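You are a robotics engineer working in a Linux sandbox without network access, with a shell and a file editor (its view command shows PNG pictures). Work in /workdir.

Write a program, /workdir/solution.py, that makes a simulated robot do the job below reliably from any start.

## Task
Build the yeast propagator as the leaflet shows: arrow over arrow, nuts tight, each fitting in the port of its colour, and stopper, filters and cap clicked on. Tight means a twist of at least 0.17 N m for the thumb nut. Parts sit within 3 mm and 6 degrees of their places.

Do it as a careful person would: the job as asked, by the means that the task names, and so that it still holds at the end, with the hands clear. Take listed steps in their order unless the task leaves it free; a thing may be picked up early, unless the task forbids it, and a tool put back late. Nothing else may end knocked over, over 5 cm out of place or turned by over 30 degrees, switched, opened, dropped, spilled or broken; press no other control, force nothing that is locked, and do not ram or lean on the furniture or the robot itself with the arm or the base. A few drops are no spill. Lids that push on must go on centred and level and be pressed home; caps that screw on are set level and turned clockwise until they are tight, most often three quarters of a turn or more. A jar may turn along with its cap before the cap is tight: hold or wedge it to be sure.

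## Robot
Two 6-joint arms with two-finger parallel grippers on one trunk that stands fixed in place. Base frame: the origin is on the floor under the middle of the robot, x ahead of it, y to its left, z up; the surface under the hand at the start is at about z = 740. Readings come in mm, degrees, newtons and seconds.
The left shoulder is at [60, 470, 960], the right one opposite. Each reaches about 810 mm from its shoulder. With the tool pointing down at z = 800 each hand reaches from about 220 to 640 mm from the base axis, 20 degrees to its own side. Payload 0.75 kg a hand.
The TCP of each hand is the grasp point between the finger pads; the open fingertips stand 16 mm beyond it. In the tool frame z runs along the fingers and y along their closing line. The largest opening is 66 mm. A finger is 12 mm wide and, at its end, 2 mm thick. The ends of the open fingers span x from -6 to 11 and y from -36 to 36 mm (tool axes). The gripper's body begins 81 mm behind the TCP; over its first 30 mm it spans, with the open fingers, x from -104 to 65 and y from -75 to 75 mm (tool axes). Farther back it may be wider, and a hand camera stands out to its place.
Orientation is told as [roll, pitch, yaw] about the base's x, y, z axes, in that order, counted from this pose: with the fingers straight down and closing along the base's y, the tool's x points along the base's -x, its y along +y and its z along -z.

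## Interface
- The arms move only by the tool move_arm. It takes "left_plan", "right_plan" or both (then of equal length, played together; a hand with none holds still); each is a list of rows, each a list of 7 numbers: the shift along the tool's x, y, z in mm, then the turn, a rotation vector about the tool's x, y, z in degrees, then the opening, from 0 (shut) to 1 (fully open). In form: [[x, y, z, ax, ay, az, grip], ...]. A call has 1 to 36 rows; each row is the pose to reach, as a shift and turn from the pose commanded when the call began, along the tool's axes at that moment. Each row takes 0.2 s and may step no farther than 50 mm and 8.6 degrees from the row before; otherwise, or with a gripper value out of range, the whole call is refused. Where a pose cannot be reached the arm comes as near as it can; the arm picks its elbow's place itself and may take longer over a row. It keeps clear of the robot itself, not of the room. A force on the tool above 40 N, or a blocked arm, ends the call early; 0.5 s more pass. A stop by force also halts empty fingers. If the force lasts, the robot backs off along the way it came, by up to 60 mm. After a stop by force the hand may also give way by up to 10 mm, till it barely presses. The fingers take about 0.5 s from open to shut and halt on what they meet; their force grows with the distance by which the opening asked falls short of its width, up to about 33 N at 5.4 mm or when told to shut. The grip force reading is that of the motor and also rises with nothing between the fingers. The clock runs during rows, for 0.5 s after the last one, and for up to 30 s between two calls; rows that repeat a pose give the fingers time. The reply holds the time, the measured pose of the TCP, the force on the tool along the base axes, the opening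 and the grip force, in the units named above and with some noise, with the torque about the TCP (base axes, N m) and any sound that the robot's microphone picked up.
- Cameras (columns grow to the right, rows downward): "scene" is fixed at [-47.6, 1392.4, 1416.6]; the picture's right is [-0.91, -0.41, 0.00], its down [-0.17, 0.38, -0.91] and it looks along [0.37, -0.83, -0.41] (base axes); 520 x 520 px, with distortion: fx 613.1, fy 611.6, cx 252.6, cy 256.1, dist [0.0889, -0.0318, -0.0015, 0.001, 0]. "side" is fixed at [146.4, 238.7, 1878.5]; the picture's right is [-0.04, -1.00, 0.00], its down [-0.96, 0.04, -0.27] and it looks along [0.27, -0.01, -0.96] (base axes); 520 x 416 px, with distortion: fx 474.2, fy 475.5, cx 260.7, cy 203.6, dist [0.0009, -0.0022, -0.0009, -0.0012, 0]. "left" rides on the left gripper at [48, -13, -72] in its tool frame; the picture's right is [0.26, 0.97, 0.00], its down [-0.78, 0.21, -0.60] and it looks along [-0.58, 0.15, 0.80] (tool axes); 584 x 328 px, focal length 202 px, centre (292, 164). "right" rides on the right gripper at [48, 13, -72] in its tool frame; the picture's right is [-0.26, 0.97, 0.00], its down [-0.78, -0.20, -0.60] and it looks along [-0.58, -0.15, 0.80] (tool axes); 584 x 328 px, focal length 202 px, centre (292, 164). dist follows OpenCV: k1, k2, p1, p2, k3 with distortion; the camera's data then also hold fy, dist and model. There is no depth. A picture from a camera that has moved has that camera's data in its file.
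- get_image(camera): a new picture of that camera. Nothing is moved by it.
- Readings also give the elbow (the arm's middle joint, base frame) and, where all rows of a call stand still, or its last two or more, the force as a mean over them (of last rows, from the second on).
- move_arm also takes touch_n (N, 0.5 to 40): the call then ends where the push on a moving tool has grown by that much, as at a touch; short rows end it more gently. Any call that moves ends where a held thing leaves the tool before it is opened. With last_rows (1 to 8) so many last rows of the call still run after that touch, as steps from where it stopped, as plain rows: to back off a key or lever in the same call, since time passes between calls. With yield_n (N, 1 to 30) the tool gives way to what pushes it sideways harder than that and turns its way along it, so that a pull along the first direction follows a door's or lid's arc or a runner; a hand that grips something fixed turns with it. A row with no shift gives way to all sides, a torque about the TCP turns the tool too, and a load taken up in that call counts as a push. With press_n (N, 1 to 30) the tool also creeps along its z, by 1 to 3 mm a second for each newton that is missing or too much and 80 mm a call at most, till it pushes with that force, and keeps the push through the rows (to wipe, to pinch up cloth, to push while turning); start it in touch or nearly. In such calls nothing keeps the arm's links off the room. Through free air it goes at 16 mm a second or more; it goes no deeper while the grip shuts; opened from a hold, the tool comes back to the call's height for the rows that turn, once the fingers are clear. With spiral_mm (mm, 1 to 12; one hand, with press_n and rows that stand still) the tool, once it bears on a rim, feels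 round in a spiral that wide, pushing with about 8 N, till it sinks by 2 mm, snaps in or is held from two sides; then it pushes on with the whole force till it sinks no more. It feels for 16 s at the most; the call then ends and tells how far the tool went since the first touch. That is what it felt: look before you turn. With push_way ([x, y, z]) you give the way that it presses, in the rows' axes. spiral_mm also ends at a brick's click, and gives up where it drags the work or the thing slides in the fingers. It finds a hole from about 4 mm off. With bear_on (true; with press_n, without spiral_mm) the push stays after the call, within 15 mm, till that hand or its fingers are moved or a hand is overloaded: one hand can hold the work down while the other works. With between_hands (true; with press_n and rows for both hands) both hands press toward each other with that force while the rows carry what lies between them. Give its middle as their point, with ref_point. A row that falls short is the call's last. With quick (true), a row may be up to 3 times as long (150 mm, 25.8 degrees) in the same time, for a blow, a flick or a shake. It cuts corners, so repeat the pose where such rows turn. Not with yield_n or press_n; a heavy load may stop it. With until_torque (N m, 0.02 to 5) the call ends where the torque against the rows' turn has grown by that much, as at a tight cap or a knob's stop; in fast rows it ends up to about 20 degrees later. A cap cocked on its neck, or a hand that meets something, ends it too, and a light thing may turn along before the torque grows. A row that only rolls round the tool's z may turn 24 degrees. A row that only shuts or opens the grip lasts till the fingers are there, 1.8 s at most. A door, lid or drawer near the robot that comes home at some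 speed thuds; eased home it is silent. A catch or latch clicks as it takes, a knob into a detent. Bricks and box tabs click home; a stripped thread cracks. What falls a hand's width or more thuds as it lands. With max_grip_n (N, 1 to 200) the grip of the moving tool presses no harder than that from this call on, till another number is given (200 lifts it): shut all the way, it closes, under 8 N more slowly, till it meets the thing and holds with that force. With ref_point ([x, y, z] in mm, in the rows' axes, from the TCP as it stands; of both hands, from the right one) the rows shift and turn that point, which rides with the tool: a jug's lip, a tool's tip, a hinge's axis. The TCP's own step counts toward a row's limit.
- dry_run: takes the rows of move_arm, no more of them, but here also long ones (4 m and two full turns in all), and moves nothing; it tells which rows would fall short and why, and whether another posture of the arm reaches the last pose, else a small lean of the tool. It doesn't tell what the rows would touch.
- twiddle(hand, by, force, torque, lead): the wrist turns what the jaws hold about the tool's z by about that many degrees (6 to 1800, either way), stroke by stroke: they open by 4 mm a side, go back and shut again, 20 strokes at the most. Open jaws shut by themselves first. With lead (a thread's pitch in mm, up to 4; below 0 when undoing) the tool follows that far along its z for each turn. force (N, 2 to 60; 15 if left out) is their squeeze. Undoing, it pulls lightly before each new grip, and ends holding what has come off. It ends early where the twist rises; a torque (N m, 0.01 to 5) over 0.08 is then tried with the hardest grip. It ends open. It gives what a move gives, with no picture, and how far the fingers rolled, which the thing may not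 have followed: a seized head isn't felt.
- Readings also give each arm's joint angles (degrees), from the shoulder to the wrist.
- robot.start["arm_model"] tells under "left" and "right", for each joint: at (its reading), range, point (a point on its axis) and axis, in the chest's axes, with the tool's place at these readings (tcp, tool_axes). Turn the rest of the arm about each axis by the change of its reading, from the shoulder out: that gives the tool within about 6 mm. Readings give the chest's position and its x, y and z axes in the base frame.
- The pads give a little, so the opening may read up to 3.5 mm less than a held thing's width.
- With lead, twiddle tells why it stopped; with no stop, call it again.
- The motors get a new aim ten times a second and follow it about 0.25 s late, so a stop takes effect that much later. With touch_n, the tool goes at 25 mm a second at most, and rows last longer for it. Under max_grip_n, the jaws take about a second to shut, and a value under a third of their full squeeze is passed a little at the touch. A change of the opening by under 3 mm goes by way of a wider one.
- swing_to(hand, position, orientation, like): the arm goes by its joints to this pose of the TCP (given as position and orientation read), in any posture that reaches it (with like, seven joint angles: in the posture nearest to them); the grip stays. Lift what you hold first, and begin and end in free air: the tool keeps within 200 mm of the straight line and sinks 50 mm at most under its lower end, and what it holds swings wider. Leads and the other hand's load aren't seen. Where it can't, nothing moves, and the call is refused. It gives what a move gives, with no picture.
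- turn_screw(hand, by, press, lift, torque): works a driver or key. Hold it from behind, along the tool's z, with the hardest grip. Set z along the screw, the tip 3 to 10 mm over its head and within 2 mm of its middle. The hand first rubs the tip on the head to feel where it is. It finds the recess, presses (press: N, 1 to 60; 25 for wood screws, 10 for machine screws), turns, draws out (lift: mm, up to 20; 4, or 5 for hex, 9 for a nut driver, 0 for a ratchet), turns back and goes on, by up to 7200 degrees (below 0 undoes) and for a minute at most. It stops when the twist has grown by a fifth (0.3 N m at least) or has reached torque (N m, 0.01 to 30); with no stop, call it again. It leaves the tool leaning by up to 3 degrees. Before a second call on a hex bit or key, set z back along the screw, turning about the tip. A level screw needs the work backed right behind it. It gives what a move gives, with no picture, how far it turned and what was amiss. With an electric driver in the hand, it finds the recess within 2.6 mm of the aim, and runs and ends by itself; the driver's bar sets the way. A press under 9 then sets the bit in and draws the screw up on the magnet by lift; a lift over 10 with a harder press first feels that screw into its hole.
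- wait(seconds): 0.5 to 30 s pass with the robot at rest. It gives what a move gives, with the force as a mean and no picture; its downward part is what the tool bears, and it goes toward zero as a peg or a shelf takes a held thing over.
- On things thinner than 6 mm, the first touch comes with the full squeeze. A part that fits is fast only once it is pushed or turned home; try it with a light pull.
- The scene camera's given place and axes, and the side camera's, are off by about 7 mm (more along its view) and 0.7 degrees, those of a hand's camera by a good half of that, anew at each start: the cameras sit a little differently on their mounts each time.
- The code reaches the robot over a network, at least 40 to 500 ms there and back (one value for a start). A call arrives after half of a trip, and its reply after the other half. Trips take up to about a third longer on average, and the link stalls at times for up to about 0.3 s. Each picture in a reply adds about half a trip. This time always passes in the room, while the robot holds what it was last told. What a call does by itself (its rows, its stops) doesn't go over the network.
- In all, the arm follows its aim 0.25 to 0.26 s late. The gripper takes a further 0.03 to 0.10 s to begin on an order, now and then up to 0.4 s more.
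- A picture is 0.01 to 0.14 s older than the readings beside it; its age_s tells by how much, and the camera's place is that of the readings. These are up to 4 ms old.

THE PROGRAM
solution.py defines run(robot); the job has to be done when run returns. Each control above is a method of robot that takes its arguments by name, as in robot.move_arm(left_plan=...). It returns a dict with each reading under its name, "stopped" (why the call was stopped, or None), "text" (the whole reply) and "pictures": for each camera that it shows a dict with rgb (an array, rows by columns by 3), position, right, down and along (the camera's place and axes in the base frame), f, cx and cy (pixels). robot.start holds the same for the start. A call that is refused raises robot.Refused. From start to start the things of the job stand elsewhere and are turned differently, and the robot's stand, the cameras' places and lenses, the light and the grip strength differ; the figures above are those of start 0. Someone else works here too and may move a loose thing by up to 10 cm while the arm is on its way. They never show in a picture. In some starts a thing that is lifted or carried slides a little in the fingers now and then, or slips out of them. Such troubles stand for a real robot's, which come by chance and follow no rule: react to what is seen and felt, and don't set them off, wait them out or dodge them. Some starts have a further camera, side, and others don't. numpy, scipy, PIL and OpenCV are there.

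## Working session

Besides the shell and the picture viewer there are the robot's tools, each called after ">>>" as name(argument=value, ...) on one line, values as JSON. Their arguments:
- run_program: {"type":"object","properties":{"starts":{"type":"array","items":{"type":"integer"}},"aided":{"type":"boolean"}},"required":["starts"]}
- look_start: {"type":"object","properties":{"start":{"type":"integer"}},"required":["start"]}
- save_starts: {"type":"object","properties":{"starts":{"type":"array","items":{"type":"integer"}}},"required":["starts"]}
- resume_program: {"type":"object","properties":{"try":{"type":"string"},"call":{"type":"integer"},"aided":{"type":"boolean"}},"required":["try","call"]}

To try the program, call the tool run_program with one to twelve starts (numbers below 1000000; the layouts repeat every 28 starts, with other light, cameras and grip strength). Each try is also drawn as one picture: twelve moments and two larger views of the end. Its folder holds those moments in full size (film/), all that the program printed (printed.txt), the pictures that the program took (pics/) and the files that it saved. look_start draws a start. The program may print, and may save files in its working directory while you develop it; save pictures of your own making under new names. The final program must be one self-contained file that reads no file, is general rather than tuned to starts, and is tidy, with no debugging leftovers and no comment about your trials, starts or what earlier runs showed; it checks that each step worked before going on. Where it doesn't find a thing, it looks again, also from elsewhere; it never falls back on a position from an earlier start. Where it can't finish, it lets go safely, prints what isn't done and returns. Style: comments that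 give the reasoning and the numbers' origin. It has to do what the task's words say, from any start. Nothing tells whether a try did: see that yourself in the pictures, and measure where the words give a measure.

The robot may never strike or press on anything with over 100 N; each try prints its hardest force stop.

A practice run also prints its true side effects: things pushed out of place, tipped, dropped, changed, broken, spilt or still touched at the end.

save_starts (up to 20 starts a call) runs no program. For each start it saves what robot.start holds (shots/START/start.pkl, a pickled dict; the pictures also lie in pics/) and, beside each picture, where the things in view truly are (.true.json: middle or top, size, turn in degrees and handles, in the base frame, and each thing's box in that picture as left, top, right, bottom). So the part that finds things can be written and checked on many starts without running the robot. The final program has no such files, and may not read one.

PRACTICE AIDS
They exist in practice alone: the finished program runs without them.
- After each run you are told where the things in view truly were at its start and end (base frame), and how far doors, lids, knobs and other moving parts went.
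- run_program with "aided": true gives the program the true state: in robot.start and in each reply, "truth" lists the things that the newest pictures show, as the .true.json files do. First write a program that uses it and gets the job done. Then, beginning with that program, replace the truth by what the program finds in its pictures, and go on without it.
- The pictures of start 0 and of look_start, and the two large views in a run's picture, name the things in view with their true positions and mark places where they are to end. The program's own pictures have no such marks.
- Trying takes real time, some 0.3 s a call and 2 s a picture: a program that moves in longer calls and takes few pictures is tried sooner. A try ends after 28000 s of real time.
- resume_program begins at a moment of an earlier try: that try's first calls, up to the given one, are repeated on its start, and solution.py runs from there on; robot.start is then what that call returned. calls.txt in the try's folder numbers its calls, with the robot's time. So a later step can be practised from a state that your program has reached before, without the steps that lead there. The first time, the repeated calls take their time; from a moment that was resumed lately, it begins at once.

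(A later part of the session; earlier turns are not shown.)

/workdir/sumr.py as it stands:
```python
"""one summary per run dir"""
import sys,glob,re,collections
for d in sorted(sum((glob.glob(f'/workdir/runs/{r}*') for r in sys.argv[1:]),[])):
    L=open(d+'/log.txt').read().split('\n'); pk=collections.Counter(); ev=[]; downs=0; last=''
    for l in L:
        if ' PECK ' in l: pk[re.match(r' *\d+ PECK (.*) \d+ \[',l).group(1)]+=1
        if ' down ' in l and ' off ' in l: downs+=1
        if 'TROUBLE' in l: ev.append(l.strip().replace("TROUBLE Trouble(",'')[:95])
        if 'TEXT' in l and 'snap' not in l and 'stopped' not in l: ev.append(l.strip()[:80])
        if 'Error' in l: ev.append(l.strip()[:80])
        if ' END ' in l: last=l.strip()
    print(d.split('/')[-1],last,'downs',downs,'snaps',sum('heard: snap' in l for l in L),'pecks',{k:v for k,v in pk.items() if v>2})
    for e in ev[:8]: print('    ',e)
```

>>> run_program(starts=[40,41,42,43,44,45,46,47,48,49,50,51])

```text
start 40: the program ran to its end; ended at 1859 s after 1197 calls; force stops 0; side effects: none; picture: runs/039_start40/film.png
truly, at the start (base frame, mm): propagator stand middle [531.0, 241.0, 821.0], turned -82.0 degrees; culture vessel middle [330.0, 423.0, 792.0], turned -91.0 degrees; baffle cage middle [330.0, 95.0, 782.0], turned -108.0 degrees; impeller middle [330.0, -49.0, 754.0], turned -87.0 degrees; impeller middle [280.0, -164.0, 754.0], turned -86.0 degrees; vessel gasket middle [484.0, 695.0, 746.0], turned -95.0 degrees; head plate middle [554.0, 485.0, 754.0], turned -97.0 degrees; acidity probe middle [614.0, 20.0, 820.0], turned -102.0 degrees; oxygen probe middle [604.0, -25.0, 820.0], turned -102.0 degrees; temperature probe middle [595.0, -70.0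, 820.0], turned -102.0 degrees; air pipe middle [585.0, -115.0, 815.0], turned -102.0 degrees; sample pipe middle [575.0, -160.0, 815.0], turned -102.0 degrees; exhaust condenser middle [565.0, -205.0, 867.0], turned -102.0 degrees; thumb nut middle [402.0, -29.0, 752.0], turned -10.0 degrees; thumb nut middle [392.0, -105.0, 752.0], turned 0.0 degrees; thumb nut middle [337.0, -160.0, 752.0], turned -17.0 degrees
truly, at the end (base frame, mm): propagator stand middle [532.0, 242.0, 821.0], turned -83.0 degrees; culture vessel middle [532.0, 243.0, 826.0], turned -119.0 degrees; baffle cage middle [532.0, 244.0, 821.0], turned -85.0 degrees; impeller middle [532.0, 245.0, 833.0], turned -55.0 degrees; impeller middle [532.0, 244.0, 805.0], turned -55.0 degrees; vessel gasket middle [531.0, 242.0, 877.0], turned -149.0 degrees; head plate middle [532.0, 242.0, 897.0], turned -83.0 degrees; acidity probe middle [567.0, 267.0, 869.0], turned 36.0 degrees; oxygen probe middle [572.0, 225.0, 869.0], turned 26.0 degrees; temperature probe middle [538.0, 199.0, 869.0], turned 23.0 degrees; air pipe middle [527.0, 285.0, 864.0], turned 41.0 degrees; sample pipe middle [498.0, 216.0, 864.0], turned 68.0 degrees; exhaust condenser middle [532.0, 242.0, 930.0], turned 47.0 degrees; thumb nut middle [614.0, 252.0, 901.0], turned -15.0 degrees; thumb nut middle [477.0, 304.0, 901.0], turned -28.0 degrees; thumb nut middle [493.0, 169.0, 901.0], turned -7.0 degrees
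The propagator is built.

start 41: the program ran to its end; ended at 2258 s after 1244 calls; force stops 0; side effects: none; picture: runs/039_start41/film.png
truly, at the start (base frame, mm): propagator stand middle [490.0, 150.0, 821.0], turned -90.0 degrees; culture vessel middle [352.0, 363.0, 792.0], turned -88.0 degrees; baffle cage middle [347.0, -20.0, 782.0], turned -90.0 degrees; impeller middle [309.0, -132.0, 754.0], turned -108.0 degrees; impeller middle [295.0, -268.0, 754.0], turned -107.0 degrees; vessel gasket middle [364.0, 577.0, 746.0], turned -92.0 degrees; head plate middle [554.0, 423.0, 754.0], turned -87.0 degrees; acidity probe middle [637.0, -45.0, 820.0], turned -111.0 degrees; oxygen probe middle [620.0, -88.0, 820.0], turned -111.0 degrees; temperature probe middle [604.0, -131.0, 820.0], turned -111.0 degrees; air pipe middle [588.0, -174.0, 815.0], turned -111.0 degrees; sample pipe middle [571.0, -217.0, 815.0], turned -111.0 degrees; exhaust condenser middle [555.0, -260.0, 867.0], turned -111.0 degrees; thumb nut middle [419.0, -118.0, 752.0], turned 17.0 degrees; thumb nut middle [399.0, -215.0, 752.0], turned -18.0 degrees; thumb nut middle [475.0, -298.0, 752.0], turned 38.0 degrees
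truly, at the end (base frame, mm): propagator stand middle [491.0, 151.0, 821.0], turned -90.0 degrees; culture vessel middle [491.0, 149.0, 826.0], turned -108.0 degrees; baffle cage middle [490.0, 151.0, 821.0], turned -90.0 degrees; impeller middle [490.0, 151.0, 805.0], turned -90.0 degrees; impeller middle [490.0, 150.0, 833.0], turned -30.0 degrees; vessel gasket middle [491.0, 150.0, 877.0], turned -152.0 degrees; head plate middle [491.0, 150.0, 897.0], turned -90.0 degrees; acidity probe middle [528.0, 171.0, 869.0], turned 28.0 degrees; oxygen probe middle [528.0, 128.0, 869.0], turned 19.0 degrees; temperature probe middle [491.0, 107.0, 869.0], turned 20.0 degrees; air pipe middle [491.0, 193.0, 864.0], turned 30.0 degrees; sample pipe middle [453.0, 129.0, 864.0], turned 57.0 degrees; exhaust condenser middle [491.0, 151.0, 930.0], turned 42.0 degrees; thumb nut middle [443.0, 83.0, 901.0], turned -8.0 degrees; thumb nut middle [574.0, 150.0, 901.0], turned 5.0 degrees; thumb nut middle [443.0, 219.0, 901.0], turned 136.0 degrees
The propagator is built.

start 42: the program ran to its end; ended at 1991 s after 1177 calls; force stops 0; side effects: none; picture: runs/039_start42/film.png
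truly, at the start (base frame, mm): propagator stand middle [521.0, 253.0, 821.0], turned -90.0 degrees; culture vessel middle [336.0, 446.0, 792.0], turned -88.0 degrees; baffle cage middle [329.0, 91.0, 782.0], turned -81.0 degrees; impeller middle [330.0, -56.0, 754.0], turned -103.0 degrees; impeller middle [306.0, -142.0, 754.0], turned -63.0 degrees; vessel gasket middle [338.0, 612.0, 746.0], turned -92.0 degrees; head plate middle [550.0, 550.0, 754.0], turned -95.0 degrees; acidity probe middle [613.0, 24.0, 820.0], turned -98.0 degrees; oxygen probe middle [606.0, -21.0, 820.0], turned -98.0 degrees; temperature probe middle [600.0, -67.0, 820.0], turned -98.0 degrees; air pipe middle [594.0, -112.0, 815.0], turned -98.0 degrees; sample pipe middle [588.0, -158.0, 815.0], turned -98.0 degrees; exhaust condenser middle [581.0, -203.0, 867.0], turned -98.0 degrees; thumb nut middle [400.0, -24.0, 752.0], turned 11.0 degrees; thumb nut middle [407.0, -103.0, 752.0], turned -17.0 degrees; thumb nut middle [485.0, -198.0, 752.0], turned 37.0 degrees
truly, at the end (base frame, mm): propagator stand middle [521.0, 253.0, 821.0], turned -90.0 degrees; culture vessel middle [522.0, 254.0, 826.0], turned -117.0 degrees; baffle cage middle [522.0, 253.0, 821.0], turned -90.0 degrees; impeller middle [523.0, 253.0, 833.0], turned -29.0 degrees; impeller middle [522.0, 253.0, 805.0], turned -30.0 degrees; vessel gasket middle [522.0, 253.0, 877.0], turned -140.0 degrees; head plate middle [522.0, 252.0, 897.0], turned -90.0 degrees; acidity probe middle [559.0, 274.0, 869.0], turned 40.0 degrees; oxygen probe middle [559.0, 231.0, 869.0], turned 20.0 degrees; temperature probe middle [522.0, 209.0, 869.0], turned 30.0 degrees; air pipe middle [522.0, 296.0, 864.0], turned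 39.0 degrees; sample pipe middle [485.0, 231.0, 864.0], turned 71.0 degrees; exhaust condenser middle [522.0, 252.0, 930.0], turned 50.0 degrees; thumb nut middle [604.0, 253.0, 901.0], turned -3.0 degrees; thumb nut middle [473.0, 321.0, 901.0], turned -3.0 degrees; thumb nut middle [474.0, 185.0, 901.0], turned 33.0 degrees
The propagator is built.

start 43: the program ran to its end; ended at 1674 s after 1062 calls; force stops 0; side effects: none; picture: runs/039_start43/film.png
truly, at the start (base frame, mm): propagator stand middle [462.0, 257.0, 821.0], turned -91.0 degrees; culture vessel middle [357.0, 459.0, 792.0], turned -86.0 degrees; baffle cage middle [347.0, 80.0, 782.0], turned -90.0 degrees; impeller middle [292.0, -45.0, 754.0], turned -88.0 degrees; impeller middle [324.0, -124.0, 754.0], turned -96.0 degrees; vessel gasket middle [354.0, 632.0, 746.0], turned -87.0 degrees; head plate middle [554.0, 546.0, 754.0], turned -88.0 degrees; acidity probe middle [549.0, 80.0, 820.0], turned -77.0 degrees; oxygen probe middle [559.0, 35.0, 820.0], turned -77.0 degrees; temperature probe middle [569.0, -10.0, 820.0], turned -77.0 degrees; air pipe middle [580.0, -55.0, 815.0], turned -77.0 degrees; sample pipe middle [590.0, -99.0, 815.0], turned -77.0 degrees; exhaust condenser middle [600.0, -144.0, 867.0], turned -77.0 degrees; thumb nut middle [399.0, -42.0, 752.0], turned -17.0 degrees; thumb nut middle [392.0, -107.0, 752.0], turned 20.0 degrees; thumb nut middle [332.0, -188.0, 752.0], turned -37.0 degrees
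truly, at the end (base frame, mm): propagator stand middle [462.0, 257.0, 821.0], turned -91.0 degrees; culture vessel middle [462.0, 259.0, 826.0], turned -119.0 degrees; baffle cage middle [464.0, 259.0, 821.0], turned -93.0 degrees; impeller middle [464.0, 259.0, 805.0], turned -33.0 degrees; impeller middle [464.0, 259.0, 833.0], turned -33.0 degrees; vessel gasket middle [462.0, 259.0, 877.0], turned -150.0 degrees; head plate middle [463.0, 257.0, 897.0], turned -91.0 degrees; acidity probe middle [501.0, 278.0, 869.0], turned -62.0 degrees; oxygen probe middle [500.0, 234.0, 869.0], turned -72.0 degrees; temperature probe middle [462.0, 213.0, 869.0], turned 39.0 degrees; air pipe middle [464.0, 300.0, 864.0], turned 78.0 degrees; sample pipe middle [425.0, 236.0, 864.0], turned 67.0 degrees; exhaust condenser middle [463.0, 257.0, 930.0], turned 38.0 degrees; thumb nut middle [545.0, 256.0, 901.0], turned -44.0 degrees; thumb nut middle [416.0, 326.0, 901.0], turned 31.0 degrees; thumb nut middle [413.0, 190.0, 901.0], turned -47.0 degrees
The propagator is built.

start 44: the program ran to its end; ended at 1950 s after 1245 calls; force stops 0; side effects: none; picture: runs/039_start44/film.png
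truly, at the start (base frame, mm): propagator stand middle [482.0, 256.0, 821.0], turned -89.0 degrees; culture vessel middle [350.0, 454.0, 792.0], turned -93.0 degrees; baffle cage middle [318.0, 74.0, 782.0], turned -88.0 degrees; impeller middle [335.0, -43.0, 754.0], turned -83.0 degrees; impeller middle [328.0, -115.0, 754.0], turned -94.0 degrees; vessel gasket middle [344.0, 666.0, 746.0], turned -101.0 degrees; head plate middle [547.0, 579.0, 754.0], turned -91.0 degrees; acidity probe middle [572.0, 39.0, 820.0], turned -82.0 degrees; oxygen probe middle [578.0, -6.0, 820.0], turned -82.0 degrees; temperature probe middle [585.0, -52.0, 820.0], turned -82.0 degrees; air pipe middle [592.0, -97.0, 815.0], turned -82.0 degrees; sample pipe middle [598.0, -143.0, 815.0], turned -82.0 degrees; exhaust condenser middle [605.0, -188.0, 867.0], turned -82.0 degrees; thumb nut middle [398.0, -20.0, 752.0], turned -8.0 degrees; thumb nut middle [424.0, -67.0, 752.0], turned -4.0 degrees; thumb nut middle [424.0, -201.0, 752.0], turned -37.0 degrees
truly, at the end (base frame, mm): propagator stand middle [482.0, 256.0, 821.0], turned -89.0 degrees; culture vessel middle [482.0, 255.0, 826.0], turned -122.0 degrees; baffle cage middle [481.0, 255.0, 821.0], turned -89.0 degrees; impeller middle [481.0, 255.0, 833.0], turned -25.0 degrees; impeller middle [481.0, 255.0, 805.0], turned -28.0 degrees; vessel gasket middle [482.0, 255.0, 877.0], turned -170.0 degrees; head plate middle [481.0, 255.0, 897.0], turned -89.0 degrees; acidity probe middle [518.0, 277.0, 869.0], turned -70.0 degrees; oxygen probe middle [519.0, 234.0, 869.0], turned 31.0 degrees; temperature probe middle [483.0, 212.0, 869.0], turned 31.0 degrees; air pipe middle [480.0, 298.0, 864.0], turned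 36.0 degrees; sample pipe middle [445.0, 233.0, 864.0], turned 57.0 degrees; exhaust condenser middle [481.0, 255.0, 930.0], turned 41.0 degrees; thumb nut middle [433.0, 323.0, 901.0], turned -13.0 degrees; thumb nut middle [436.0, 187.0, 901.0], turned -64.0 degrees; thumb nut middle [565.0, 257.0, 901.0], turned -67.0 degrees
The propagator is built.

start 45: the program ran to its end; ended at 2277 s after 1343 calls; force stops 0; side effects: none; picture: runs/039_start45/film.png
truly, at the start (base frame, mm): propagator stand middle [490.0, 250.0, 821.0], turned -90.0 degrees; culture vessel middle [348.0, 440.0, 792.0], turned -93.0 degrees; baffle cage middle [329.0, 75.0, 782.0], turned -89.0 degrees; impeller middle [284.0, -32.0, 754.0], turned -79.0 degrees; impeller middle [316.0, -130.0, 754.0], turned -70.0 degrees; vessel gasket middle [334.0, 623.0, 746.0], turned -98.0 degrees; head plate middle [559.0, 491.0, 754.0], turned -92.0 degrees; acidity probe middle [600.0, 98.0, 820.0], turned -86.0 degrees; oxygen probe middle [603.0, 52.0, 820.0], turned -86.0 degrees; temperature probe middle [607.0, 6.0, 820.0], turned -86.0 degrees; air pipe middle [610.0, -40.0, 815.0], turned -86.0 degrees; sample pipe middle [613.0, -86.0, 815.0], turned -86.0 degrees; exhaust condenser middle [617.0, -132.0, 867.0], turned -86.0 degrees; thumb nut middle [399.0, -37.0, 752.0], turned 23.0 degrees; thumb nut middle [432.0, -148.0, 752.0], turned 0.0 degrees; thumb nut middle [472.0, -193.0, 752.0], turned -22.0 degrees
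truly, at the end (base frame, mm): propagator stand middle [490.0, 250.0, 821.0], turned -90.0 degrees; culture vessel middle [489.0, 251.0, 826.0], turned -124.0 degrees; baffle cage middle [489.0, 253.0, 821.0], turned -93.0 degrees; impeller middle [489.0, 253.0, 805.0], turned -34.0 degrees; impeller middle [489.0, 253.0, 833.0], turned -34.0 degrees; vessel gasket middle [489.0, 250.0, 877.0], turned -159.0 degrees; head plate middle [490.0, 250.0, 897.0], turned -90.0 degrees; acidity probe middle [528.0, 271.0, 869.0], turned -109.0 degrees; oxygen probe middle [528.0, 228.0, 869.0], turned 31.0 degrees; temperature probe middle [490.0, 206.0, 869.0], turned 40.0 degrees; air pipe middle [490.0, 293.0, 864.0], turned 73.0 degrees; sample pipe middle [453.0, 228.0, 864.0], turned 68.0 degrees; exhaust condenser middle [490.0, 250.0, 930.0], turned 40.0 degrees; thumb nut middle [573.0, 250.0, 901.0], turned 15.0 degrees; thumb nut middle [442.0, 182.0, 901.0], turned 17.0 degrees; thumb nut middle [442.0, 318.0, 901.0], turned 13.0 degrees
the left hand does not get to its place; trying again
the left hand does not get to its place; trying again
The propagator is built.

start 46: the program ran to its end; ended at 1950 s after 1202 calls; force stops 0; side effects: none; picture: runs/039_start46/film.png
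truly, at the start (base frame, mm): propagator stand middle [500.0, 254.0, 821.0], turned -90.0 degrees; culture vessel middle [357.0, 444.0, 792.0], turned -86.0 degrees; baffle cage middle [347.0, 80.0, 782.0], turned -90.0 degrees; impeller middle [292.0, -54.0, 754.0], turned -76.0 degrees; impeller middle [324.0, -176.0, 754.0], turned -125.0 degrees; vessel gasket middle [347.0, 642.0, 746.0], turned -74.0 degrees; head plate middle [558.0, 516.0, 754.0], turned -86.0 degrees; acidity probe middle [589.0, 22.0, 820.0], turned -93.0 degrees; oxygen probe middle [586.0, -24.0, 820.0], turned -93.0 degrees; temperature probe middle [583.0, -70.0, 820.0], turned -93.0 degrees; air pipe middle [580.0, -116.0, 815.0], turned -93.0 degrees; sample pipe middle [578.0, -161.0, 815.0], turned -93.0 degrees; exhaust condenser middle [575.0, -207.0, 867.0], turned -93.0 degrees; thumb nut middle [405.0, -34.0, 752.0], turned 18.0 degrees; thumb nut middle [362.0, -93.0, 752.0], turned 26.0 degrees; thumb nut middle [433.0, -197.0, 752.0], turned -16.0 degrees
truly, at the end (base frame, mm): propagator stand middle [501.0, 254.0, 821.0], turned -90.0 degrees; culture vessel middle [501.0, 255.0, 826.0], turned -117.0 degrees; baffle cage middle [502.0, 255.0, 821.0], turned -92.0 degrees; impeller middle [502.0, 255.0, 833.0], turned -33.0 degrees; impeller middle [501.0, 255.0, 805.0], turned -92.0 degrees; vessel gasket middle [501.0, 253.0, 877.0], turned -134.0 degrees; head plate middle [501.0, 255.0, 897.0], turned -90.0 degrees; acidity probe middle [589.0, 22.0, 820.0], turned -93.0 degrees; oxygen probe middle [455.0, 57.0, 748.0], turned -64.0 degrees; temperature probe middle [502.0, 211.0, 869.0], turned 28.0 degrees; air pipe middle [501.0, 297.0, 864.0], turned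 39.0 degrees; sample pipe middle [465.0, 233.0, 864.0], turned 70.0 degrees; exhaust condenser middle [575.0, -207.0, 867.0], turned -93.0 degrees; thumb nut middle [453.0, 322.0, 901.0], turned -2.0 degrees; thumb nut middle [453.0, 186.0, 901.0], turned 2.0 degrees; thumb nut middle [584.0, 254.0, 901.0], turned -19.0 degrees
the left arm was stopped: stopped in row 15 (left hand): the held thing left the tool; the commanded pose is now the measured one; trying again
the oxygen probe is nowhere to be seen; trying again
the oxygen probe is nowhere to be seen; trying again
the oxygen probe is nowhere to be seen; trying again
the oxygen probe is nowhere to be seen; trying again
Stopped, since the oxygen probe is nowhere to be seen. Not done: oxygen probe, acidity probe, condenser, cap, air filter, exhaust filter

start 47: the program ran to its end; ended at 2106 s after 1318 calls; force stops 0; side effects: none; picture: runs/039_start47/film.png
truly, at the start (base frame, mm): propagator stand middle [490.0, 150.0, 821.0], turned -90.0 degrees; culture vessel middle [342.0, 350.0, 792.0], turned -100.0 degrees; baffle cage middle [342.0, -24.0, 782.0], turned -91.0 degrees; impeller middle [312.0, -155.0, 754.0], turned -112.0 degrees; impeller middle [302.0, -240.0, 754.0], turned -96.0 degrees; vessel gasket middle [344.0, 533.0, 746.0], turned -108.0 degrees; head plate middle [548.0, 430.0, 754.0], turned -87.0 degrees; acidity probe middle [663.0, -45.0, 820.0], turned -94.0 degrees; oxygen probe middle [659.0, -91.0, 820.0], turned -94.0 degrees; temperature probe middle [656.0, -137.0, 820.0], turned -94.0 degrees; air pipe middle [653.0, -183.0, 815.0], turned -94.0 degrees; sample pipe middle [650.0, -229.0, 815.0], turned -94.0 degrees; exhaust condenser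 middle [647.0, -275.0, 867.0], turned -94.0 degrees; thumb nut middle [407.0, -135.0, 752.0], turned 15.0 degrees; thumb nut middle [429.0, -211.0, 752.0], turned -20.0 degrees; thumb nut middle [372.0, -201.0, 752.0], turned 5.0 degrees
truly, at the end (base frame, mm): propagator stand middle [491.0, 152.0, 821.0], turned -90.0 degrees; culture vessel middle [492.0, 152.0, 826.0], turned -120.0 degrees; baffle cage middle [494.0, 152.0, 821.0], turned -90.0 degrees; impeller middle [494.0, 152.0, 833.0], turned -90.0 degrees; impeller middle [494.0, 152.0, 805.0], turned -30.0 degrees; vessel gasket middle [493.0, 152.0, 877.0], turned -167.0 degrees; head plate middle [492.0, 151.0, 897.0], turned -90.0 degrees; acidity probe middle [529.0, 173.0, 869.0], turned 50.0 degrees; oxygen probe middle [529.0, 129.0, 869.0], turned 31.0 degrees; temperature probe middle [492.0, 108.0, 869.0], turned 32.0 degrees; air pipe middle [492.0, 194.0, 864.0], turned 80.0 degrees; sample pipe middle [454.0, 129.0, 864.0], turned 50.0 degrees; exhaust condenser middle [492.0, 151.0, 930.0], turned 41.0 degrees; thumb nut middle [443.0, 219.0, 901.0], turned 43.0 degrees; thumb nut middle [574.0, 152.0, 901.0], turned -2.0 degrees; thumb nut middle [444.0, 83.0, 901.0], turned 16.0 degrees
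the impeller 1 is not where it was; trying again
The propagator is built.

start 48: the program ran to its end; ended at 1683 s after 1081 calls; force stops 0; side effects: none; picture: runs/039_start48/film.png
truly, at the start (base frame, mm): propagator stand middle [490.0, 250.0, 821.0], turned -90.0 degrees; culture vessel middle [371.0, 455.0, 792.0], turned -89.0 degrees; baffle cage middle [343.0, 72.0, 782.0], turned -88.0 degrees; impeller middle [320.0, -33.0, 754.0], turned -89.0 degrees; impeller middle [282.0, -106.0, 754.0], turned -87.0 degrees; vessel gasket middle [351.0, 630.0, 746.0], turned -89.0 degrees; head plate middle [556.0, 548.0, 754.0], turned -91.0 degrees; acidity probe middle [579.0, 96.0, 820.0], turned -72.0 degrees; oxygen probe middle [593.0, 52.0, 820.0], turned -72.0 degrees; temperature probe middle [607.0, 8.0, 820.0], turned -72.0 degrees; air pipe middle [621.0, -35.0, 815.0], turned -72.0 degrees; sample pipe middle [635.0, -79.0, 815.0], turned -72.0 degrees; exhaust condenser middle [649.0, -123.0, 867.0], turned -72.0 degrees; thumb nut middle [376.0, -44.0, 752.0], turned 3.0 degrees; thumb nut middle [339.0, -108.0, 752.0], turned -18.0 degrees; thumb nut middle [410.0, -121.0, 752.0], turned 31.0 degrees
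truly, at the end (base frame, mm): propagator stand middle [490.0, 250.0, 821.0], turned -90.0 degrees; culture vessel middle [489.0, 250.0, 826.0], turned -118.0 degrees; baffle cage middle [488.0, 249.0, 821.0], turned -90.0 degrees; impeller middle [488.0, 249.0, 833.0], turned -30.0 degrees; impeller middle [488.0, 249.0, 805.0], turned -30.0 degrees; vessel gasket middle [490.0, 250.0, 877.0], turned 180.0 degrees; head plate middle [490.0, 251.0, 897.0], turned -90.0 degrees; acidity probe middle [527.0, 272.0, 869.0], turned -49.0 degrees; oxygen probe middle [527.0, 229.0, 869.0], turned 40.0 degrees; temperature probe middle [490.0, 208.0, 869.0], turned 51.0 degrees; air pipe middle [490.0, 294.0, 864.0], turned 85.0 degrees; sample pipe middle [452.0, 230.0, 864.0], turned 69.0 degrees; exhaust condenser middle [490.0, 251.0, 930.0], turned 40.0 degrees; thumb nut middle [573.0, 251.0, 901.0], turned -21.0 degrees; thumb nut middle [442.0, 318.0, 901.0], turned -20.0 degrees; thumb nut middle [442.0, 182.0, 901.0], turned 19.0 degrees
The propagator is built.

start 49: the program ran to its end; ended at 283 s after 146 calls; force stops 1, the hardest at 43 N; side effects: none; picture: runs/039_start49/film.png
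truly, at the start (base frame, mm): propagator stand middle [515.0, 253.0, 821.0], turned -89.0 degrees; culture vessel middle [350.0, 450.0, 792.0], turned -91.0 degrees; baffle cage middle [348.0, 71.0, 782.0], turned -92.0 degrees; impeller middle [301.0, -52.0, 754.0], turned -85.0 degrees; impeller middle [307.0, -141.0, 754.0], turned -60.0 degrees; vessel gasket middle [329.0, 645.0, 746.0], turned -94.0 degrees; head plate middle [548.0, 544.0, 754.0], turned -87.0 degrees; acidity probe middle [543.0, 42.0, 820.0], turned -84.0 degrees; oxygen probe middle [548.0, -4.0, 820.0], turned -84.0 degrees; temperature probe middle [554.0, -49.0, 820.0], turned -84.0 degrees; air pipe middle [559.0, -95.0, 815.0], turned -84.0 degrees; sample pipe middle [564.0, -141.0, 815.0], turned -84.0 degrees; exhaust condenser middle [569.0, -186.0, 867.0], turned -84.0 degrees; thumb nut middle [425.0, -49.0, 752.0], turned -7.0 degrees; thumb nut middle [407.0, -118.0, 752.0], turned 6.0 degrees; thumb nut middle [428.0, -186.0, 752.0], turned -26.0 degrees
truly, at the end (base frame, mm): propagator stand middle [515.0, 253.0, 821.0], turned -89.0 degrees; culture vessel middle [513.0, 253.0, 826.0], turned -120.0 degrees; baffle cage middle [281.0, 69.0, 782.0], turned -132.0 degrees; impeller middle [301.0, -52.0, 754.0], turned -85.0 degrees; impeller middle [307.0, -141.0, 754.0], turned -60.0 degrees; vessel gasket middle [329.0, 645.0, 746.0], turned -94.0 degrees; head plate middle [548.0, 544.0, 754.0], turned -87.0 degrees; acidity probe middle [543.0, 42.0, 820.0], turned -84.0 degrees; oxygen probe middle [548.0, -4.0, 820.0], turned -84.0 degrees; temperature probe middle [554.0, -49.0, 820.0], turned -84.0 degrees; air pipe middle [559.0, -95.0, 815.0], turned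 -84.0 degrees; sample pipe middle [564.0, -141.0, 815.0], turned -84.0 degrees; exhaust condenser middle [569.0, -186.0, 867.0], turned -84.0 degrees; thumb nut middle [425.0, -49.0, 752.0], turned -7.0 degrees; thumb nut middle [407.0, -118.0, 752.0], turned 6.0 degrees; thumb nut middle [428.0, -186.0, 752.0], turned -26.0 degrees
the left arm was stopped: stopped in row 17 (left hand): the force on the tool passed its limit at 43 N (the readings are from after the stop); the commanded pose is now the measured one; trying again
the baffle cage does not show in the fingers; trying again
the baffle cage does not show in the fingers; trying again
the baffle cage does not show in the fingers; trying again
the baffle cage does not show in the fingers; trying again
Stopped, since the baffle cage does not show in the fingers. Not done: baffle cage, impeller 1, impeller 2, gasket, head plate, nut 1, nut 2, nut 3, tightening, stopper, sample pipe, air pipe, temperature probe, oxygen probe, acidity probe, condenser, cap, air filter, exhaust filter

start 50: the program ran to its end; ended at 1946 s after 1093 calls; force stops 0; side effects: none; picture: runs/039_start50/film.png
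truly, at the start (base frame, mm): propagator stand middle [526.0, 336.0, 821.0], turned -89.0 degrees; culture vessel middle [330.0, 521.0, 792.0], turned -96.0 degrees; baffle cage middle [332.0, 223.0, 782.0], turned -87.0 degrees; impeller middle [297.0, 48.0, 754.0], turned -117.0 degrees; impeller middle [292.0, -50.0, 754.0], turned -78.0 degrees; vessel gasket middle [336.0, 712.0, 746.0], turned -80.0 degrees; head plate middle [542.0, 643.0, 754.0], turned -95.0 degrees; acidity probe middle [619.0, 158.0, 820.0], turned -101.0 degrees; oxygen probe middle [611.0, 113.0, 820.0], turned -101.0 degrees; temperature probe middle [602.0, 67.0, 820.0], turned -101.0 degrees; air pipe middle [594.0, 22.0, 815.0], turned -101.0 degrees; sample pipe middle [585.0, -23.0, 815.0], turned -101.0 degrees; exhaust condenser middle [577.0, -68.0, 867.0], turned -101.0 degrees; thumb nut middle [379.0, 64.0, 752.0], turned 10.0 degrees; thumb nut middle [307.0, 116.0, 752.0], turned 18.0 degrees; thumb nut middle [377.0, -76.0, 752.0], turned 14.0 degrees
truly, at the end (base frame, mm): propagator stand middle [526.0, 336.0, 821.0], turned -89.0 degrees; culture vessel middle [527.0, 336.0, 826.0], turned -126.0 degrees; baffle cage middle [527.0, 337.0, 821.0], turned -90.0 degrees; impeller middle [527.0, 336.0, 833.0], turned -90.0 degrees; impeller middle [527.0, 337.0, 805.0], turned -30.0 degrees; vessel gasket middle [527.0, 335.0, 877.0], turned -139.0 degrees; head plate middle [527.0, 336.0, 897.0], turned -89.0 degrees; acidity probe middle [565.0, 359.0, 869.0], turned -79.0 degrees; oxygen probe middle [565.0, 316.0, 869.0], turned -128.0 degrees; temperature probe middle [528.0, 293.0, 869.0], turned 31.0 degrees; air pipe middle [527.0, 379.0, 864.0], turned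 50.0 degrees; sample pipe middle [490.0, 314.0, 864.0], turned 57.0 degrees; exhaust condenser middle [528.0, 336.0, 930.0], turned 51.0 degrees; thumb nut middle [477.0, 403.0, 901.0], turned -9.0 degrees; thumb nut middle [480.0, 267.0, 901.0], turned -5.0 degrees; thumb nut middle [609.0, 338.0, 901.0], turned 16.0 degrees
the nut 2 is not where it was; trying again
The propagator is built.

start 51: the program ran to its end; ended at 1869 s after 1115 calls; force stops 0; side effects: none; picture: runs/039_start51/film.png
truly, at the start (base frame, mm): propagator stand middle [530.0, 243.0, 821.0], turned -96.0 degrees; culture vessel middle [323.0, 458.0, 792.0], turned -93.0 degrees; baffle cage middle [336.0, 120.0, 782.0], turned -89.0 degrees; impeller middle [311.0, -36.0, 754.0], turned -78.0 degrees; impeller middle [318.0, -174.0, 754.0], turned -105.0 degrees; vessel gasket middle [336.0, 651.0, 746.0], turned -100.0 degrees; head plate middle [559.0, 509.0, 754.0], turned -94.0 degrees; acidity probe middle [584.0, 79.0, 820.0], turned -91.0 degrees; oxygen probe middle [583.0, 33.0, 820.0], turned -91.0 degrees; temperature probe middle [582.0, -13.0, 820.0], turned -91.0 degrees; air pipe middle [582.0, -59.0, 815.0], turned -91.0 degrees; sample pipe middle [581.0, -105.0, 815.0], turned -91.0 degrees; exhaust condenser middle [580.0, -151.0, 867.0], turned -91.0 degrees; thumb nut middle [432.0, -57.0, 752.0], turned -6.0 degrees; thumb nut middle [384.0, 2.0, 752.0], turned -13.0 degrees; thumb nut middle [377.0, -94.0, 752.0], turned -27.0 degrees
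truly, at the end (base frame, mm): propagator stand middle [531.0, 244.0, 821.0], turned -97.0 degrees; culture vessel middle [531.0, 243.0, 826.0], turned -119.0 degrees; baffle cage middle [532.0, 243.0, 821.0], turned -96.0 degrees; impeller middle [533.0, 243.0, 833.0], turned -64.0 degrees; impeller middle [532.0, 243.0, 805.0], turned -6.0 degrees; vessel gasket middle [531.0, 244.0, 877.0], turned -147.0 degrees; head plate middle [532.0, 244.0, 897.0], turned -97.0 degrees; acidity probe middle [584.0, 79.0, 820.0], turned -91.0 degrees; oxygen probe middle [583.0, 33.0, 820.0], turned -91.0 degrees; temperature probe middle [343.0, 46.0, 748.0], turned 5.0 degrees; air pipe middle [537.0, 287.0, 864.0], turned 41.0 degrees; sample pipe middle [492.0, 227.0, 864.0], turned 72.0 degrees; exhaust condenser middle [580.0, -151.0, 867.0], turned -91.0 degrees; thumb nut middle [613.0, 233.0, 901.0], turned -26.0 degrees; thumb nut middle [475.0, 182.0, 901.0], turned -160.0 degrees; thumb nut middle [492.0, 317.0, 901.0], turned -24.0 degrees
the fingers closed to 8.5 mm on the temperature probe; trying again
the left hand does not get to its place; trying again
the left hand does not get to its place; trying again
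the left hand does not get to its place; trying again
the left hand does not get to its place; trying again
the right arm was stopped: out of reach; trying again
the right arm was stopped: out of reach; trying again
the right arm was stopped: out of reach; trying again
the right arm was stopped: out of reach; trying again
the right arm was stopped: out of reach; trying again
While clearing up: the right arm was stopped: out of reach
Stopped, since the left hand does not get to its place. Not done: temperature probe, oxygen probe, acidity probe, condenser, cap, air filter, exhaust filter
```

```bash
cd /workdir; python sumr.py 039 | cut -c1-200 | head -70; echo; ./lg 039_start49 70 146 | cut -c1-170 | head -60
```

```text
039_start40 1172 END t 1858.70 real 2430 downs 135 snaps 4 pecks {'nut 1': 3}
039_start41 1240 END t 2258.20 real 2813 downs 132 snaps 4 pecks {}
039_start42 1165 END t 1990.80 real 2753 downs 120 snaps 4 pecks {'sample pipe': 3}
039_start43 1056 END t 1674.30 real 2198 downs 108 snaps 4 pecks {}
039_start44 1198 END t 1950.20 real 2686 downs 150 snaps 4 pecks {}
039_start45 1280 END t 2276.50 real 2756 downs 175 snaps 4 pecks {}
     993 'the left hand does not get to its place')
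     1025 'the left hand does not get to its place')
039_start46 1189 END t 1950.40 real 2319 downs 93 snaps 1 pecks {}
     939 'the left arm was stopped: stopped in row 15 (left hand): the held thing left the tool; the
     992 'the oxygen probe is nowhere to be seen')
     1041 'the oxygen probe is nowhere to be seen')
     1090 'the oxygen probe is nowhere to be seen')
     1139 'the oxygen probe is nowhere to be seen')
     1188 'the oxygen probe is nowhere to be seen')
039_start47 1296 END t 2106.30 real 2669 downs 147 snaps 4 pecks {'cap': 3}
     111 'the impeller 1 is not where it was')
039_start48 1066 END t 1683.10 real 2189 downs 106 snaps 4 pecks {}
039_start49 146 END t 282.20 real 327 downs 11 snaps 0 pecks {}
     101 'the left arm was stopped: stopped in row 17 (left hand): the force on the tool passed its 
     108 'the baffle cage does not show in the fingers')
     115 'the baffle cage does not show in the fingers')
     122 'the baffle cage does not show in the fingers')
     129 'the baffle cage does not show in the fingers')
     136 'the baffle cage does not show in the fingers')
039_start50 1091 END t 1945.40 real 2633 downs 115 snaps 4 pecks {'nut 1': 5}
     341 'the nut 2 is not where it was')
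039_start51 1071 END t 1868.90 real 2665 downs 143 snaps 1 pecks {'nut 2': 3}
     904 'the fingers closed to 8.5 mm on the temperature probe')
     929 'the left hand does not get to its place')
     968 'the left hand does not get to its place')
     992 'the left hand does not get to its place')
     1017 'the left hand does not get to its place')
     1042 'the left hand does not get to its place')
     1047 TEXT move_arm right hand out of reach, approached as far as the arm can: ro
     1047 'the right arm was stopped: out of reach')

 70 PECK vessel 0 [-1.01 .22] -5.31 lean .18 F -2.4
 72 look lr vessel:0.74
 73 l off [1.57 .13 2.63] F [1.0 -.1 6.7]
 73 OFFSET vessel [-1.46 -1.02 .55] [-.1 .14 -.08] w 4.3
 75 l off [.58 .39 -.19] F [1.9 -1.1 -3.1]
 77 look lr vessel:0.72
 77 OFFSET vessel [-1.57 -.32 -.16] [.67 .19 -.09] w 16.6
 77 CHECKPOINT vessel t 155.3 real 199
 77 travel right 0 20 50
 78 r off [-.63 -1.4 .41] F [3.5 2.4 1.3]
 78 choose left baffle cage [1.77 2.57]
 78 travel left 936.0 18 18
 79 l off [-1.6 -1.16 -.52] F [.5 -.8 2.4]
 80 look l baffle cage:0.9
 80 travel left 0 4 6
 81 l off [-.33 -.28 -.5] F [.2 -.7 2.2]
 82 look l baffle cage:0.91
 84 down left off [.07 .5 .09] [.24 .19 -.04] F [.5 .3 2.6] run [.8 1.27 .9 -2.04 -2.52 2.] [.3 .3 -15.1] [-1.3 1.2 -.2]
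 85 closed left baffle cage 7.2 30.0 at [-.21 -.34 -.1]
 86 l off [-.5 1.1 -3.43] F [.6 -1.1 -5.8]
 87 look l baffle cage:0.87
 87 CHECKPOINT baffle cage t 176.5 real 215
 87 seat baffle cage 1.43
 87 travel left 997.53 17 19
 88 l off [-.35 1.4 -4.3] F [.2 -.2 .4]
 88 watch 160
 88 travel right 0 20 50
 89 r off [-1.26 .39 -.88] F [-5.3 -6.0 1.2]
 91 look lr baffle cage:0.79 stand:0.68
 93 down left off [-.05 .43 -1.61] [.32 .04 .07] F [.1 .0 .4] run [1.05 .9 1.51 -2. -2. 2.] [.2 -. -15.8] [-1.6 1.2 -.7]
 95 look lr baffle cage:0.81 stand:0.66
 97 down left off [.24 .46 -.79] [.18 .18 .18] F [.1 .2 -.3] run [1.05 .9 1.49 -2. -2. 2.] [.2 -. -15.7] [-1.7 1.2 -.7]
 98 PECK baffle cage 0 [1.39 .36] -3.41 lean .25 F .7
 100 moved baffle cage .48 .78 [-3.83 1.04 .15] [1.19 4.26 2.94]
 100 look lr baffle cage:0.78
 101 TEXT move_arm stopped in row 17 (left hand): the force on the tool passed its limit at 43 N (the readings are from after the stop); the commanded pose is now the mea
 101 TROUBLE Trouble('the left arm was stopped: stopped in row 17 (left hand): the force on the tool passed its limit at 43 N (the readings are from after the stop); the 
 103 l off [.84 .4 14.35] F [2.0 -.7 -4.4]
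 104 r off [.13 -1.27 1.75] F [1.6 1.2 -2.8]
 104 seat baffle cage 3.37
 104 travel left 0 17 19
 105 l off [.46 -.03 13.28] F [-4.5 1.8 -1.8]
 105 watch 160
 105 travel right 0 20 50
 106 r off [-.69 .23 3.92] F [1.0 .2 2.0]
 108 look lr baffle cage:0.28 stand:0.6 head plate:0.22
 108 TROUBLE Trouble('the baffle cage does not show in the fingers')
 110 l off [-.24 -.47 14.25] F [1.6 -1.4 -2.9]
 111 r off [.13 -1.56 1.34] F [.4 .5 -3.4]
 111 seat baffle cage 3.39
 111 travel left 0 17 19
 112 l off [-.34 -1.57 10.69] F [.7 -.4 .3]
 112 watch 160
 112 travel right 0 20 50
 113 r off [-.25 . 2.76] F [.6 1.0 2.1]
 115 look lr baffle cage:0.27 stand:0.59 head plate:0.21 air filter:0.36
 115 TROUBLE Trouble('the baffle cage does not show in the fingers')
 117 l off [.29 .23 16.08] F [4.9 -1.9 -3.1]
 118 r off [.15 -.67 2.05] F [-.4 .4 -3.3]
 118 seat baffle cage 3.4
```

```bash
cd /workdir; n=$(grep -n "held thing left" runs/039_start46/log.txt | head -1 | awk -F: '{print $2}' | awk '{print $1}'); echo $n; ./lg 039_start46 $((n-45)) $((n+12)) | cut -c1-170; echo; n=$(grep "closed to 8.5" runs/039_start51/log.txt | head -1 | awk '{print $1}'); ./lg 039_start51 $((n-30)) $((n+40)) | grep -v REFUSED | cut -c1-170
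```

```text
939
 894 l off [-.7 .61 1.21] F [4.6 1.7 1.5]
 894 choose right oxygen probe [3.73 4.61]
 894 travel right 0 20 32
 895 r off [.17 -2.44 1.45] F [-3.6 -3.2 1.2]
 898 r off [.92 -.86 -1.26] F [-3.2 -4.6 2.9]
 899 look r oxygen probe:0.81
 899 travel right 0 4 6
 900 r off [2.08 -2.92 -.] F [-4.6 -4.9 1.4]
 901 look r oxygen probe:0.81
 903 down right off [-.41 .15 .33] [-.08 .29 .24] F [-4.4 -3.6 3.7] run [.8 2.33 -1.14 3.01 -2.37 -2.02] [-.4 .4 -15.] [-.4 -.4 -1.8]
 904 closed right oxygen probe 16.9 20.6 at [.3 -.28 .01]
 905 r off [-.57 -1.54 -3.27] F [.1 .9 -4.5]
 906 look r oxygen probe:0.92
 906 CHECKPOINT oxygen probe t 1386.1 real 1958
 906 travel right 0 7 9
 907 r off [1.28 -1.35 -1.07] F [2.9 4.3 -4.3]
 909 look r oxygen probe:0.92
 909 travel left 0 20 29
 910 l off [1.32 .68 2.05] F [-2.3 4.5 -.6]
 912 look lr oxygen probe:0.93
 912 travel left 0 4 6
 913 l off [.7 1.77 .89] F [1.1 -1.4 1.8]
 915 look lr oxygen probe:0.9
 916 REFUSED swing_to it found no way there; nothing moved
 917 l off [.32 -1.15 2.07] F [.0 -.1 4.5]
 917 down left off [.29 -1.13 2.05] [-.03 -.2 .03] F [.0 -.1 4.5] run [.8 1.17 1.57 -3.67 -2. 3.98] [.4 .3 -15.2] [-1.2 1.1 -.6]
 918 REFUSED swing_to it found no way there; nothing moved
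 919 l off [-.08 -1.02 1.42] F [.5 -.3 3.8]
 919 down left off [-.1 -1.01 1.41] [-.43 -.21 .] F [.5 -.3 3.8] run [.8 1.17 1.57 -3.67 -2. 3.98] [.4 .3 -15.2] [-1.2 1.1 -.6]
 920 REFUSED swing_to it found no way there; nothing moved
 921 l off [.37 -.7 .72] F [.6 -.3 4.0]
 921 down left off [.36 -.69 .71] [.15 -.02 .24] F [.6 -.3 4.0] run [.8 1.17 1.57 -3.67 -2. 3.98] [.4 .3 -15.2] [-1.2 1.1 -.6]
 923 look lr oxygen probe:0.86
 924 REFUSED swing_to it found no way there; nothing moved
 925 l off [.59 -.88 1.67] F [-.3 .9 5.0]
 925 down left off [.58 -.9 1.69] [-.33 -.12 .15] F [-.3 .9 5.0] run [.8 1.17 1.56 -3.69 -2. 3.98] [.4 .3 -15.2] [-1.2 1.1 -.6]
 926 REFUSED swing_to it found no way there; nothing moved
 927 l off [-.48 -.18 .99] F [.1 .1 4.0]
 927 down left off [-.48 -.19 1.] [-.02 -.02 -.08] F [.1 .1 4.0] run [.8 1.17 1.56 -3.69 -2. 3.99] [.4 .3 -15.2] [-1.2 1.1 -.6]
 928 REFUSED swing_to it found no way there; nothing moved
 929 l off [-.28 -.49 1.29] F [-.3 .3 5.3]
 929 down left off [-.28 -.5 1.3] [-. -.1 -.32] F [-.3 .3 5.3] run [.8 1.17 1.56 -3.69 -2. 3.99] [.4 .3 -15.2] [-1.2 1.1 -.6]
 930 REFUSED swing_to it found no way there; nothing moved
 931 l off [-.2 -.21 .92] F [-.2 -.3 4.9]
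 931 down left off [-.2 -.22 .92] [-.13 .06 .17] F [-.2 -.3 4.9] run [.8 1.17 1.56 -3.69 -2. 3.99] [.4 .3 -15.2] [-1.2 1.1 -.6]
 933 look lr oxygen probe:0.85
 934 closed left oxygen probe 16.9 20.9 at [.04 .72 1.49]
 936 r off [.5 -.23 -.83] F [3.7 3.8 -4.3]
 938 look lr oxygen probe:0.93
 938 CHECKPOINT oxygen probe t 1427.4 real 1993
 938 seat oxygen probe .33
 938 travel left 1099.91 20 23
 939 TEXT move_arm heard: thud | stopped in row 15 (left hand): the held thing left the tool; the commanded pose is now the measured one
 939 TROUBLE Trouble('the left arm was stopped: stopped in row 15 (left hand): the held thing left the tool; the commanded pose is now the measured one')
 942 l off [.55 .57 9.04] F [-8.0 3.1 -4.2]
 943 r off [. -.39 -8.44] F [.1 -.1 -4.7]
 943 travel right 0 20 50
 944 r off [-.99 1.69 -7.28] F [2.5 .1 -2.8]
 947 r off [.68 -1.71 1.66] F [1.1 -.7 -3.2]
 947 travel left 0 20 47
 948 l off [2.25 -2.33 8.86] F [-6.1 4.3 -3.2]
 949 travel left 0 20 50
 950 l off [3.63 .24 5.94] F [7.3 -4.2 1.1]
 951 travel left 0 20 50

 875 l off [1.19 -1.9 2.6] F [.3 -1.2 3.8]
 875 down left off [1.18 -1.91 2.6] [-.28 -.28 -.25] F [.3 -1.2 3.8] run [.8 1.21 1.54 -3.79 -2. 4.12] [.4 .3 -15.2] [-1.2 1.1 -.6]
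 877 l off [.28 .94 .27] F [-1.4 .7 1.8]
 877 down left off [.27 .93 .26] [.01 -. .02] F [-1.4 .7 1.8] run [.8 1.21 1.54 -3.79 -2. 4.12] [.4 .3 -15.2] [-1.2 1.1 -.6]
 879 look lr temperature probe:0.55
 881 l off [1.35 -1.8 3.03] F [.6 -.1 5.5]
 881 down left off [1.38 -1.86 3.02] [-.61 -.24 -.05] F [.6 -.1 5.5] run [.8 1.2 1.55 -3.78 -2. 4.11] [.4 .3 -15.2] [-1.2 1.1 -.6]
 883 l off [1.04 -.8 1.95] F [1.6 -1.3 4.9]
 883 down left off [1.06 -.83 1.94] [-.2 -.4 .04] F [1.6 -1.3 4.9] run [.8 1.2 1.55 -3.78 -2. 4.11] [.4 .3 -15.2] [-1.2 1.1 -.6]
 885 l off [.68 -.16 1.65] F [-1.8 2.2 5.1]
 885 down left off [.69 -.18 1.65] [-.21 -.22 .05] F [-1.8 2.2 5.1] run [.8 1.2 1.55 -3.78 -2. 4.11] [.4 .3 -15.2] [-1.2 1.1 -.6]
 887 l off [-.36 -.59 1.26] F [-1.2 1.2 5.9]
 887 down left off [-.36 -.6 1.26] [-.41 -.15 .01] F [-1.2 1.2 5.9] run [.8 1.2 1.55 -3.78 -2. 4.11] [.4 .3 -15.2] [-1.2 1.1 -.6]
 889 l off [.16 -.34 1.33] F [.2 -1.1 5.6]
 889 down left off [.17 -.35 1.33] [.08 -.03 -.07] F [.2 -1.1 5.6] run [.8 1.2 1.55 -3.78 -2. 4.11] [.4 .3 -15.2] [-1.2 1.1 -.6]
 891 look lr temperature probe:0.53
 893 l off [-.35 .09 1.85] F [.9 -.6 7.1]
 893 down left off [-.32 .07 1.84] [-.31 -.13 -.01] F [.9 -.6 7.1] run [.8 1.2 1.56 -3.81 -2. 4.14] [.4 .3 -15.2] [-1.2 1.1 -.6]
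 895 l off [.46 -.35 1.73] F [-.7 .2 6.0]
 895 down left off [.48 -.36 1.72] [-.11 -.03 .12] F [-.7 .2 6.0] run [.8 1.2 1.56 -3.8 -2. 4.13] [.4 .3 -15.2] [-1.2 1.1 -.6]
 897 l off [.94 -.34 1.53] F [1.5 -.9 6.2]
 897 down left off [.95 -.35 1.52] [-.41 -.14 .19] F [1.5 -.9 6.2] run [.8 1.2 1.56 -3.8 -2. 4.13] [.4 .3 -15.2] [-1.2 1.1 -.6]
 899 l off [1.73 .33 .6] F [1.9 -1.4 6.6]
 899 down left off [1.73 .32 .6] [-.11 -.13 .08] F [1.9 -1.4 6.6] run [.8 1.2 1.56 -3.8 -2. 4.13] [.4 .3 -15.2] [-1.2 1.1 -.6]
 901 l off [-.99 -.5 .89] F [-.3 1.4 6.5]
 901 down left off [-.99 -.5 .89] [-.01 -.12 -.13] F [-.3 1.4 6.5] run [.8 1.2 1.56 -3.8 -2. 4.13] [.4 .3 -15.2] [-1.2 1.1 -.6]
 903 moved temperature probe .54 .67 [.44 -.52 -7.69] [-.07 -.3 .15]
 903 look lr temperature probe:0.67
 904 closed left temperature probe 8.5 32.2 at [3.42 -.07 9.25]
 904 TROUBLE Trouble('the fingers closed to 8.5 mm on the temperature probe')
 907 l off [1.59 -.54 -3.19] F [.2 .6 -2.6]
 907 travel left 0 17 19
 908 l off [2.45 3.27 -.44] F [3.0 1.2 2.0]
 908 travel right 0 20 50
 909 r off [-2.44 -2.35 -3.8] F [1.2 .3 -3.8]
 911 moved temperature probe .67 .92 [-.06 .9 -5.46] [-.34 .13 -.01]
 911 look r temperature probe:0.92
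 911 travel left 0 20 31
 912 l off [.1 -.11 3.88] F [-3.1 4.7 -.6]
 914 look lr temperature probe:0.89
 914 travel left 0 6 8
 915 l off [1.14 2.11 2.13] F [-3.6 4.2 -.1]
 917 look lr temperature probe:0.88
 918 l off [1.09 1.06 -.31] F [-4.0 6.5 -.4]
 919 l off [2.73 -2.5 9.96] F [1.3 -.3 9.5]
 919 down left off [2.7 -2.53 9.99] [-1.1 -.56 .34] F [1.3 -.3 9.5] run [.8 1.21 1.5 -3.66 -2. 3.96] [.4 .3 -15.2] [-1.2 1.1 -.6]
 921 l off [2.81 -2.07 7.81] F [1.0 .1 9.7]
 921 down left off [2.79 -2.1 7.84] [-1. -.47 .31] F [1.0 .1 9.7] run [.8 1.21 1.5 -3.66 -2. 3.97] [.4 .3 -15.2] [-1.2 1.1 -.6]
 923 l off [2.39 -1.94 7.07] F [.1 -.9 10.7]
 923 down left off [2.37 -1.96 7.09] [-.91 -.11 .42] F [.1 -.9 10.7] run [.8 1.21 1.5 -3.67 -2. 3.97] [.4 .3 -15.2] [-1.2 1.1 -.6]
 925 l off [2.25 -1.67 5.97] F [1.2 .6 11.8]
 925 down left off [2.25 -1.69 5.98] [-.7 -.19 .37] F [1.2 .6 11.8] run [.8 1.21 1.5 -3.67 -2. 3.97] [.4 .3 -15.2] [-1.2 1.1 -.6]
 927 l off [1.55 -.79 4.35] F [.8 .7 11.3]
 927 down left off [1.55 -.8 4.36] [-.59 -.73 -.33] F [.8 .7 11.3] run [.8 1.21 1.5 -3.67 -2. 3.97] [.4 .3 -15.2] [-1.2 1.1 -.6]
 929 l off [2.67 -.99 4.18] F [1.1 1.3 12.9]
 929 down left off [2.66 -1. 4.18] [-.69 -.18 .69] F [1.1 1.3 12.9] run [.8 1.21 1.5 -3.67 -2. 3.97] [.4 .3 -15.2] [-1.2 1.1 -.6]
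 929 TROUBLE Trouble('the left hand does not get to its place')
 931 l off [.92 1.31 .19] F [-.1 .6 -4.1]
 932 r off [.07 -.18 -.22] F [3.3 2.5 -5.1]
 932 travel left 0 15 17
 933 l off [-1.93 -1.13 -.59] F [3.1 1.1 2.6]
 933 travel right 0 20 50
 934 r off [-2.27 -2.37 -1.49] F [-3.7 -2.4 2.2]
 936 look r temperature probe:0.89
 936 travel left 0 20 31
 937 l off [2.87 -.34 -8.2] F [-4.2 5.5 -.6]
 939 look lr temperature probe:0.89
 939 travel left 0 6 8
 940 l off [-1.81 1.82 -5.96] F [.8 .3 1.9]
 942 look lr temperature probe:0.88
 943 l off [1.65 3.77 -6.37] F [-3.7 7.6 -1.7]
 944 down left off [-.55 2.44 -4.73] [.68 .23 -.19] F [.8 -.6 2.4] run [.8 1.15 1.54 -3.52 -2. 3.79] [.4 .3 -15.1] [-1.1 1.2 -.6]
```

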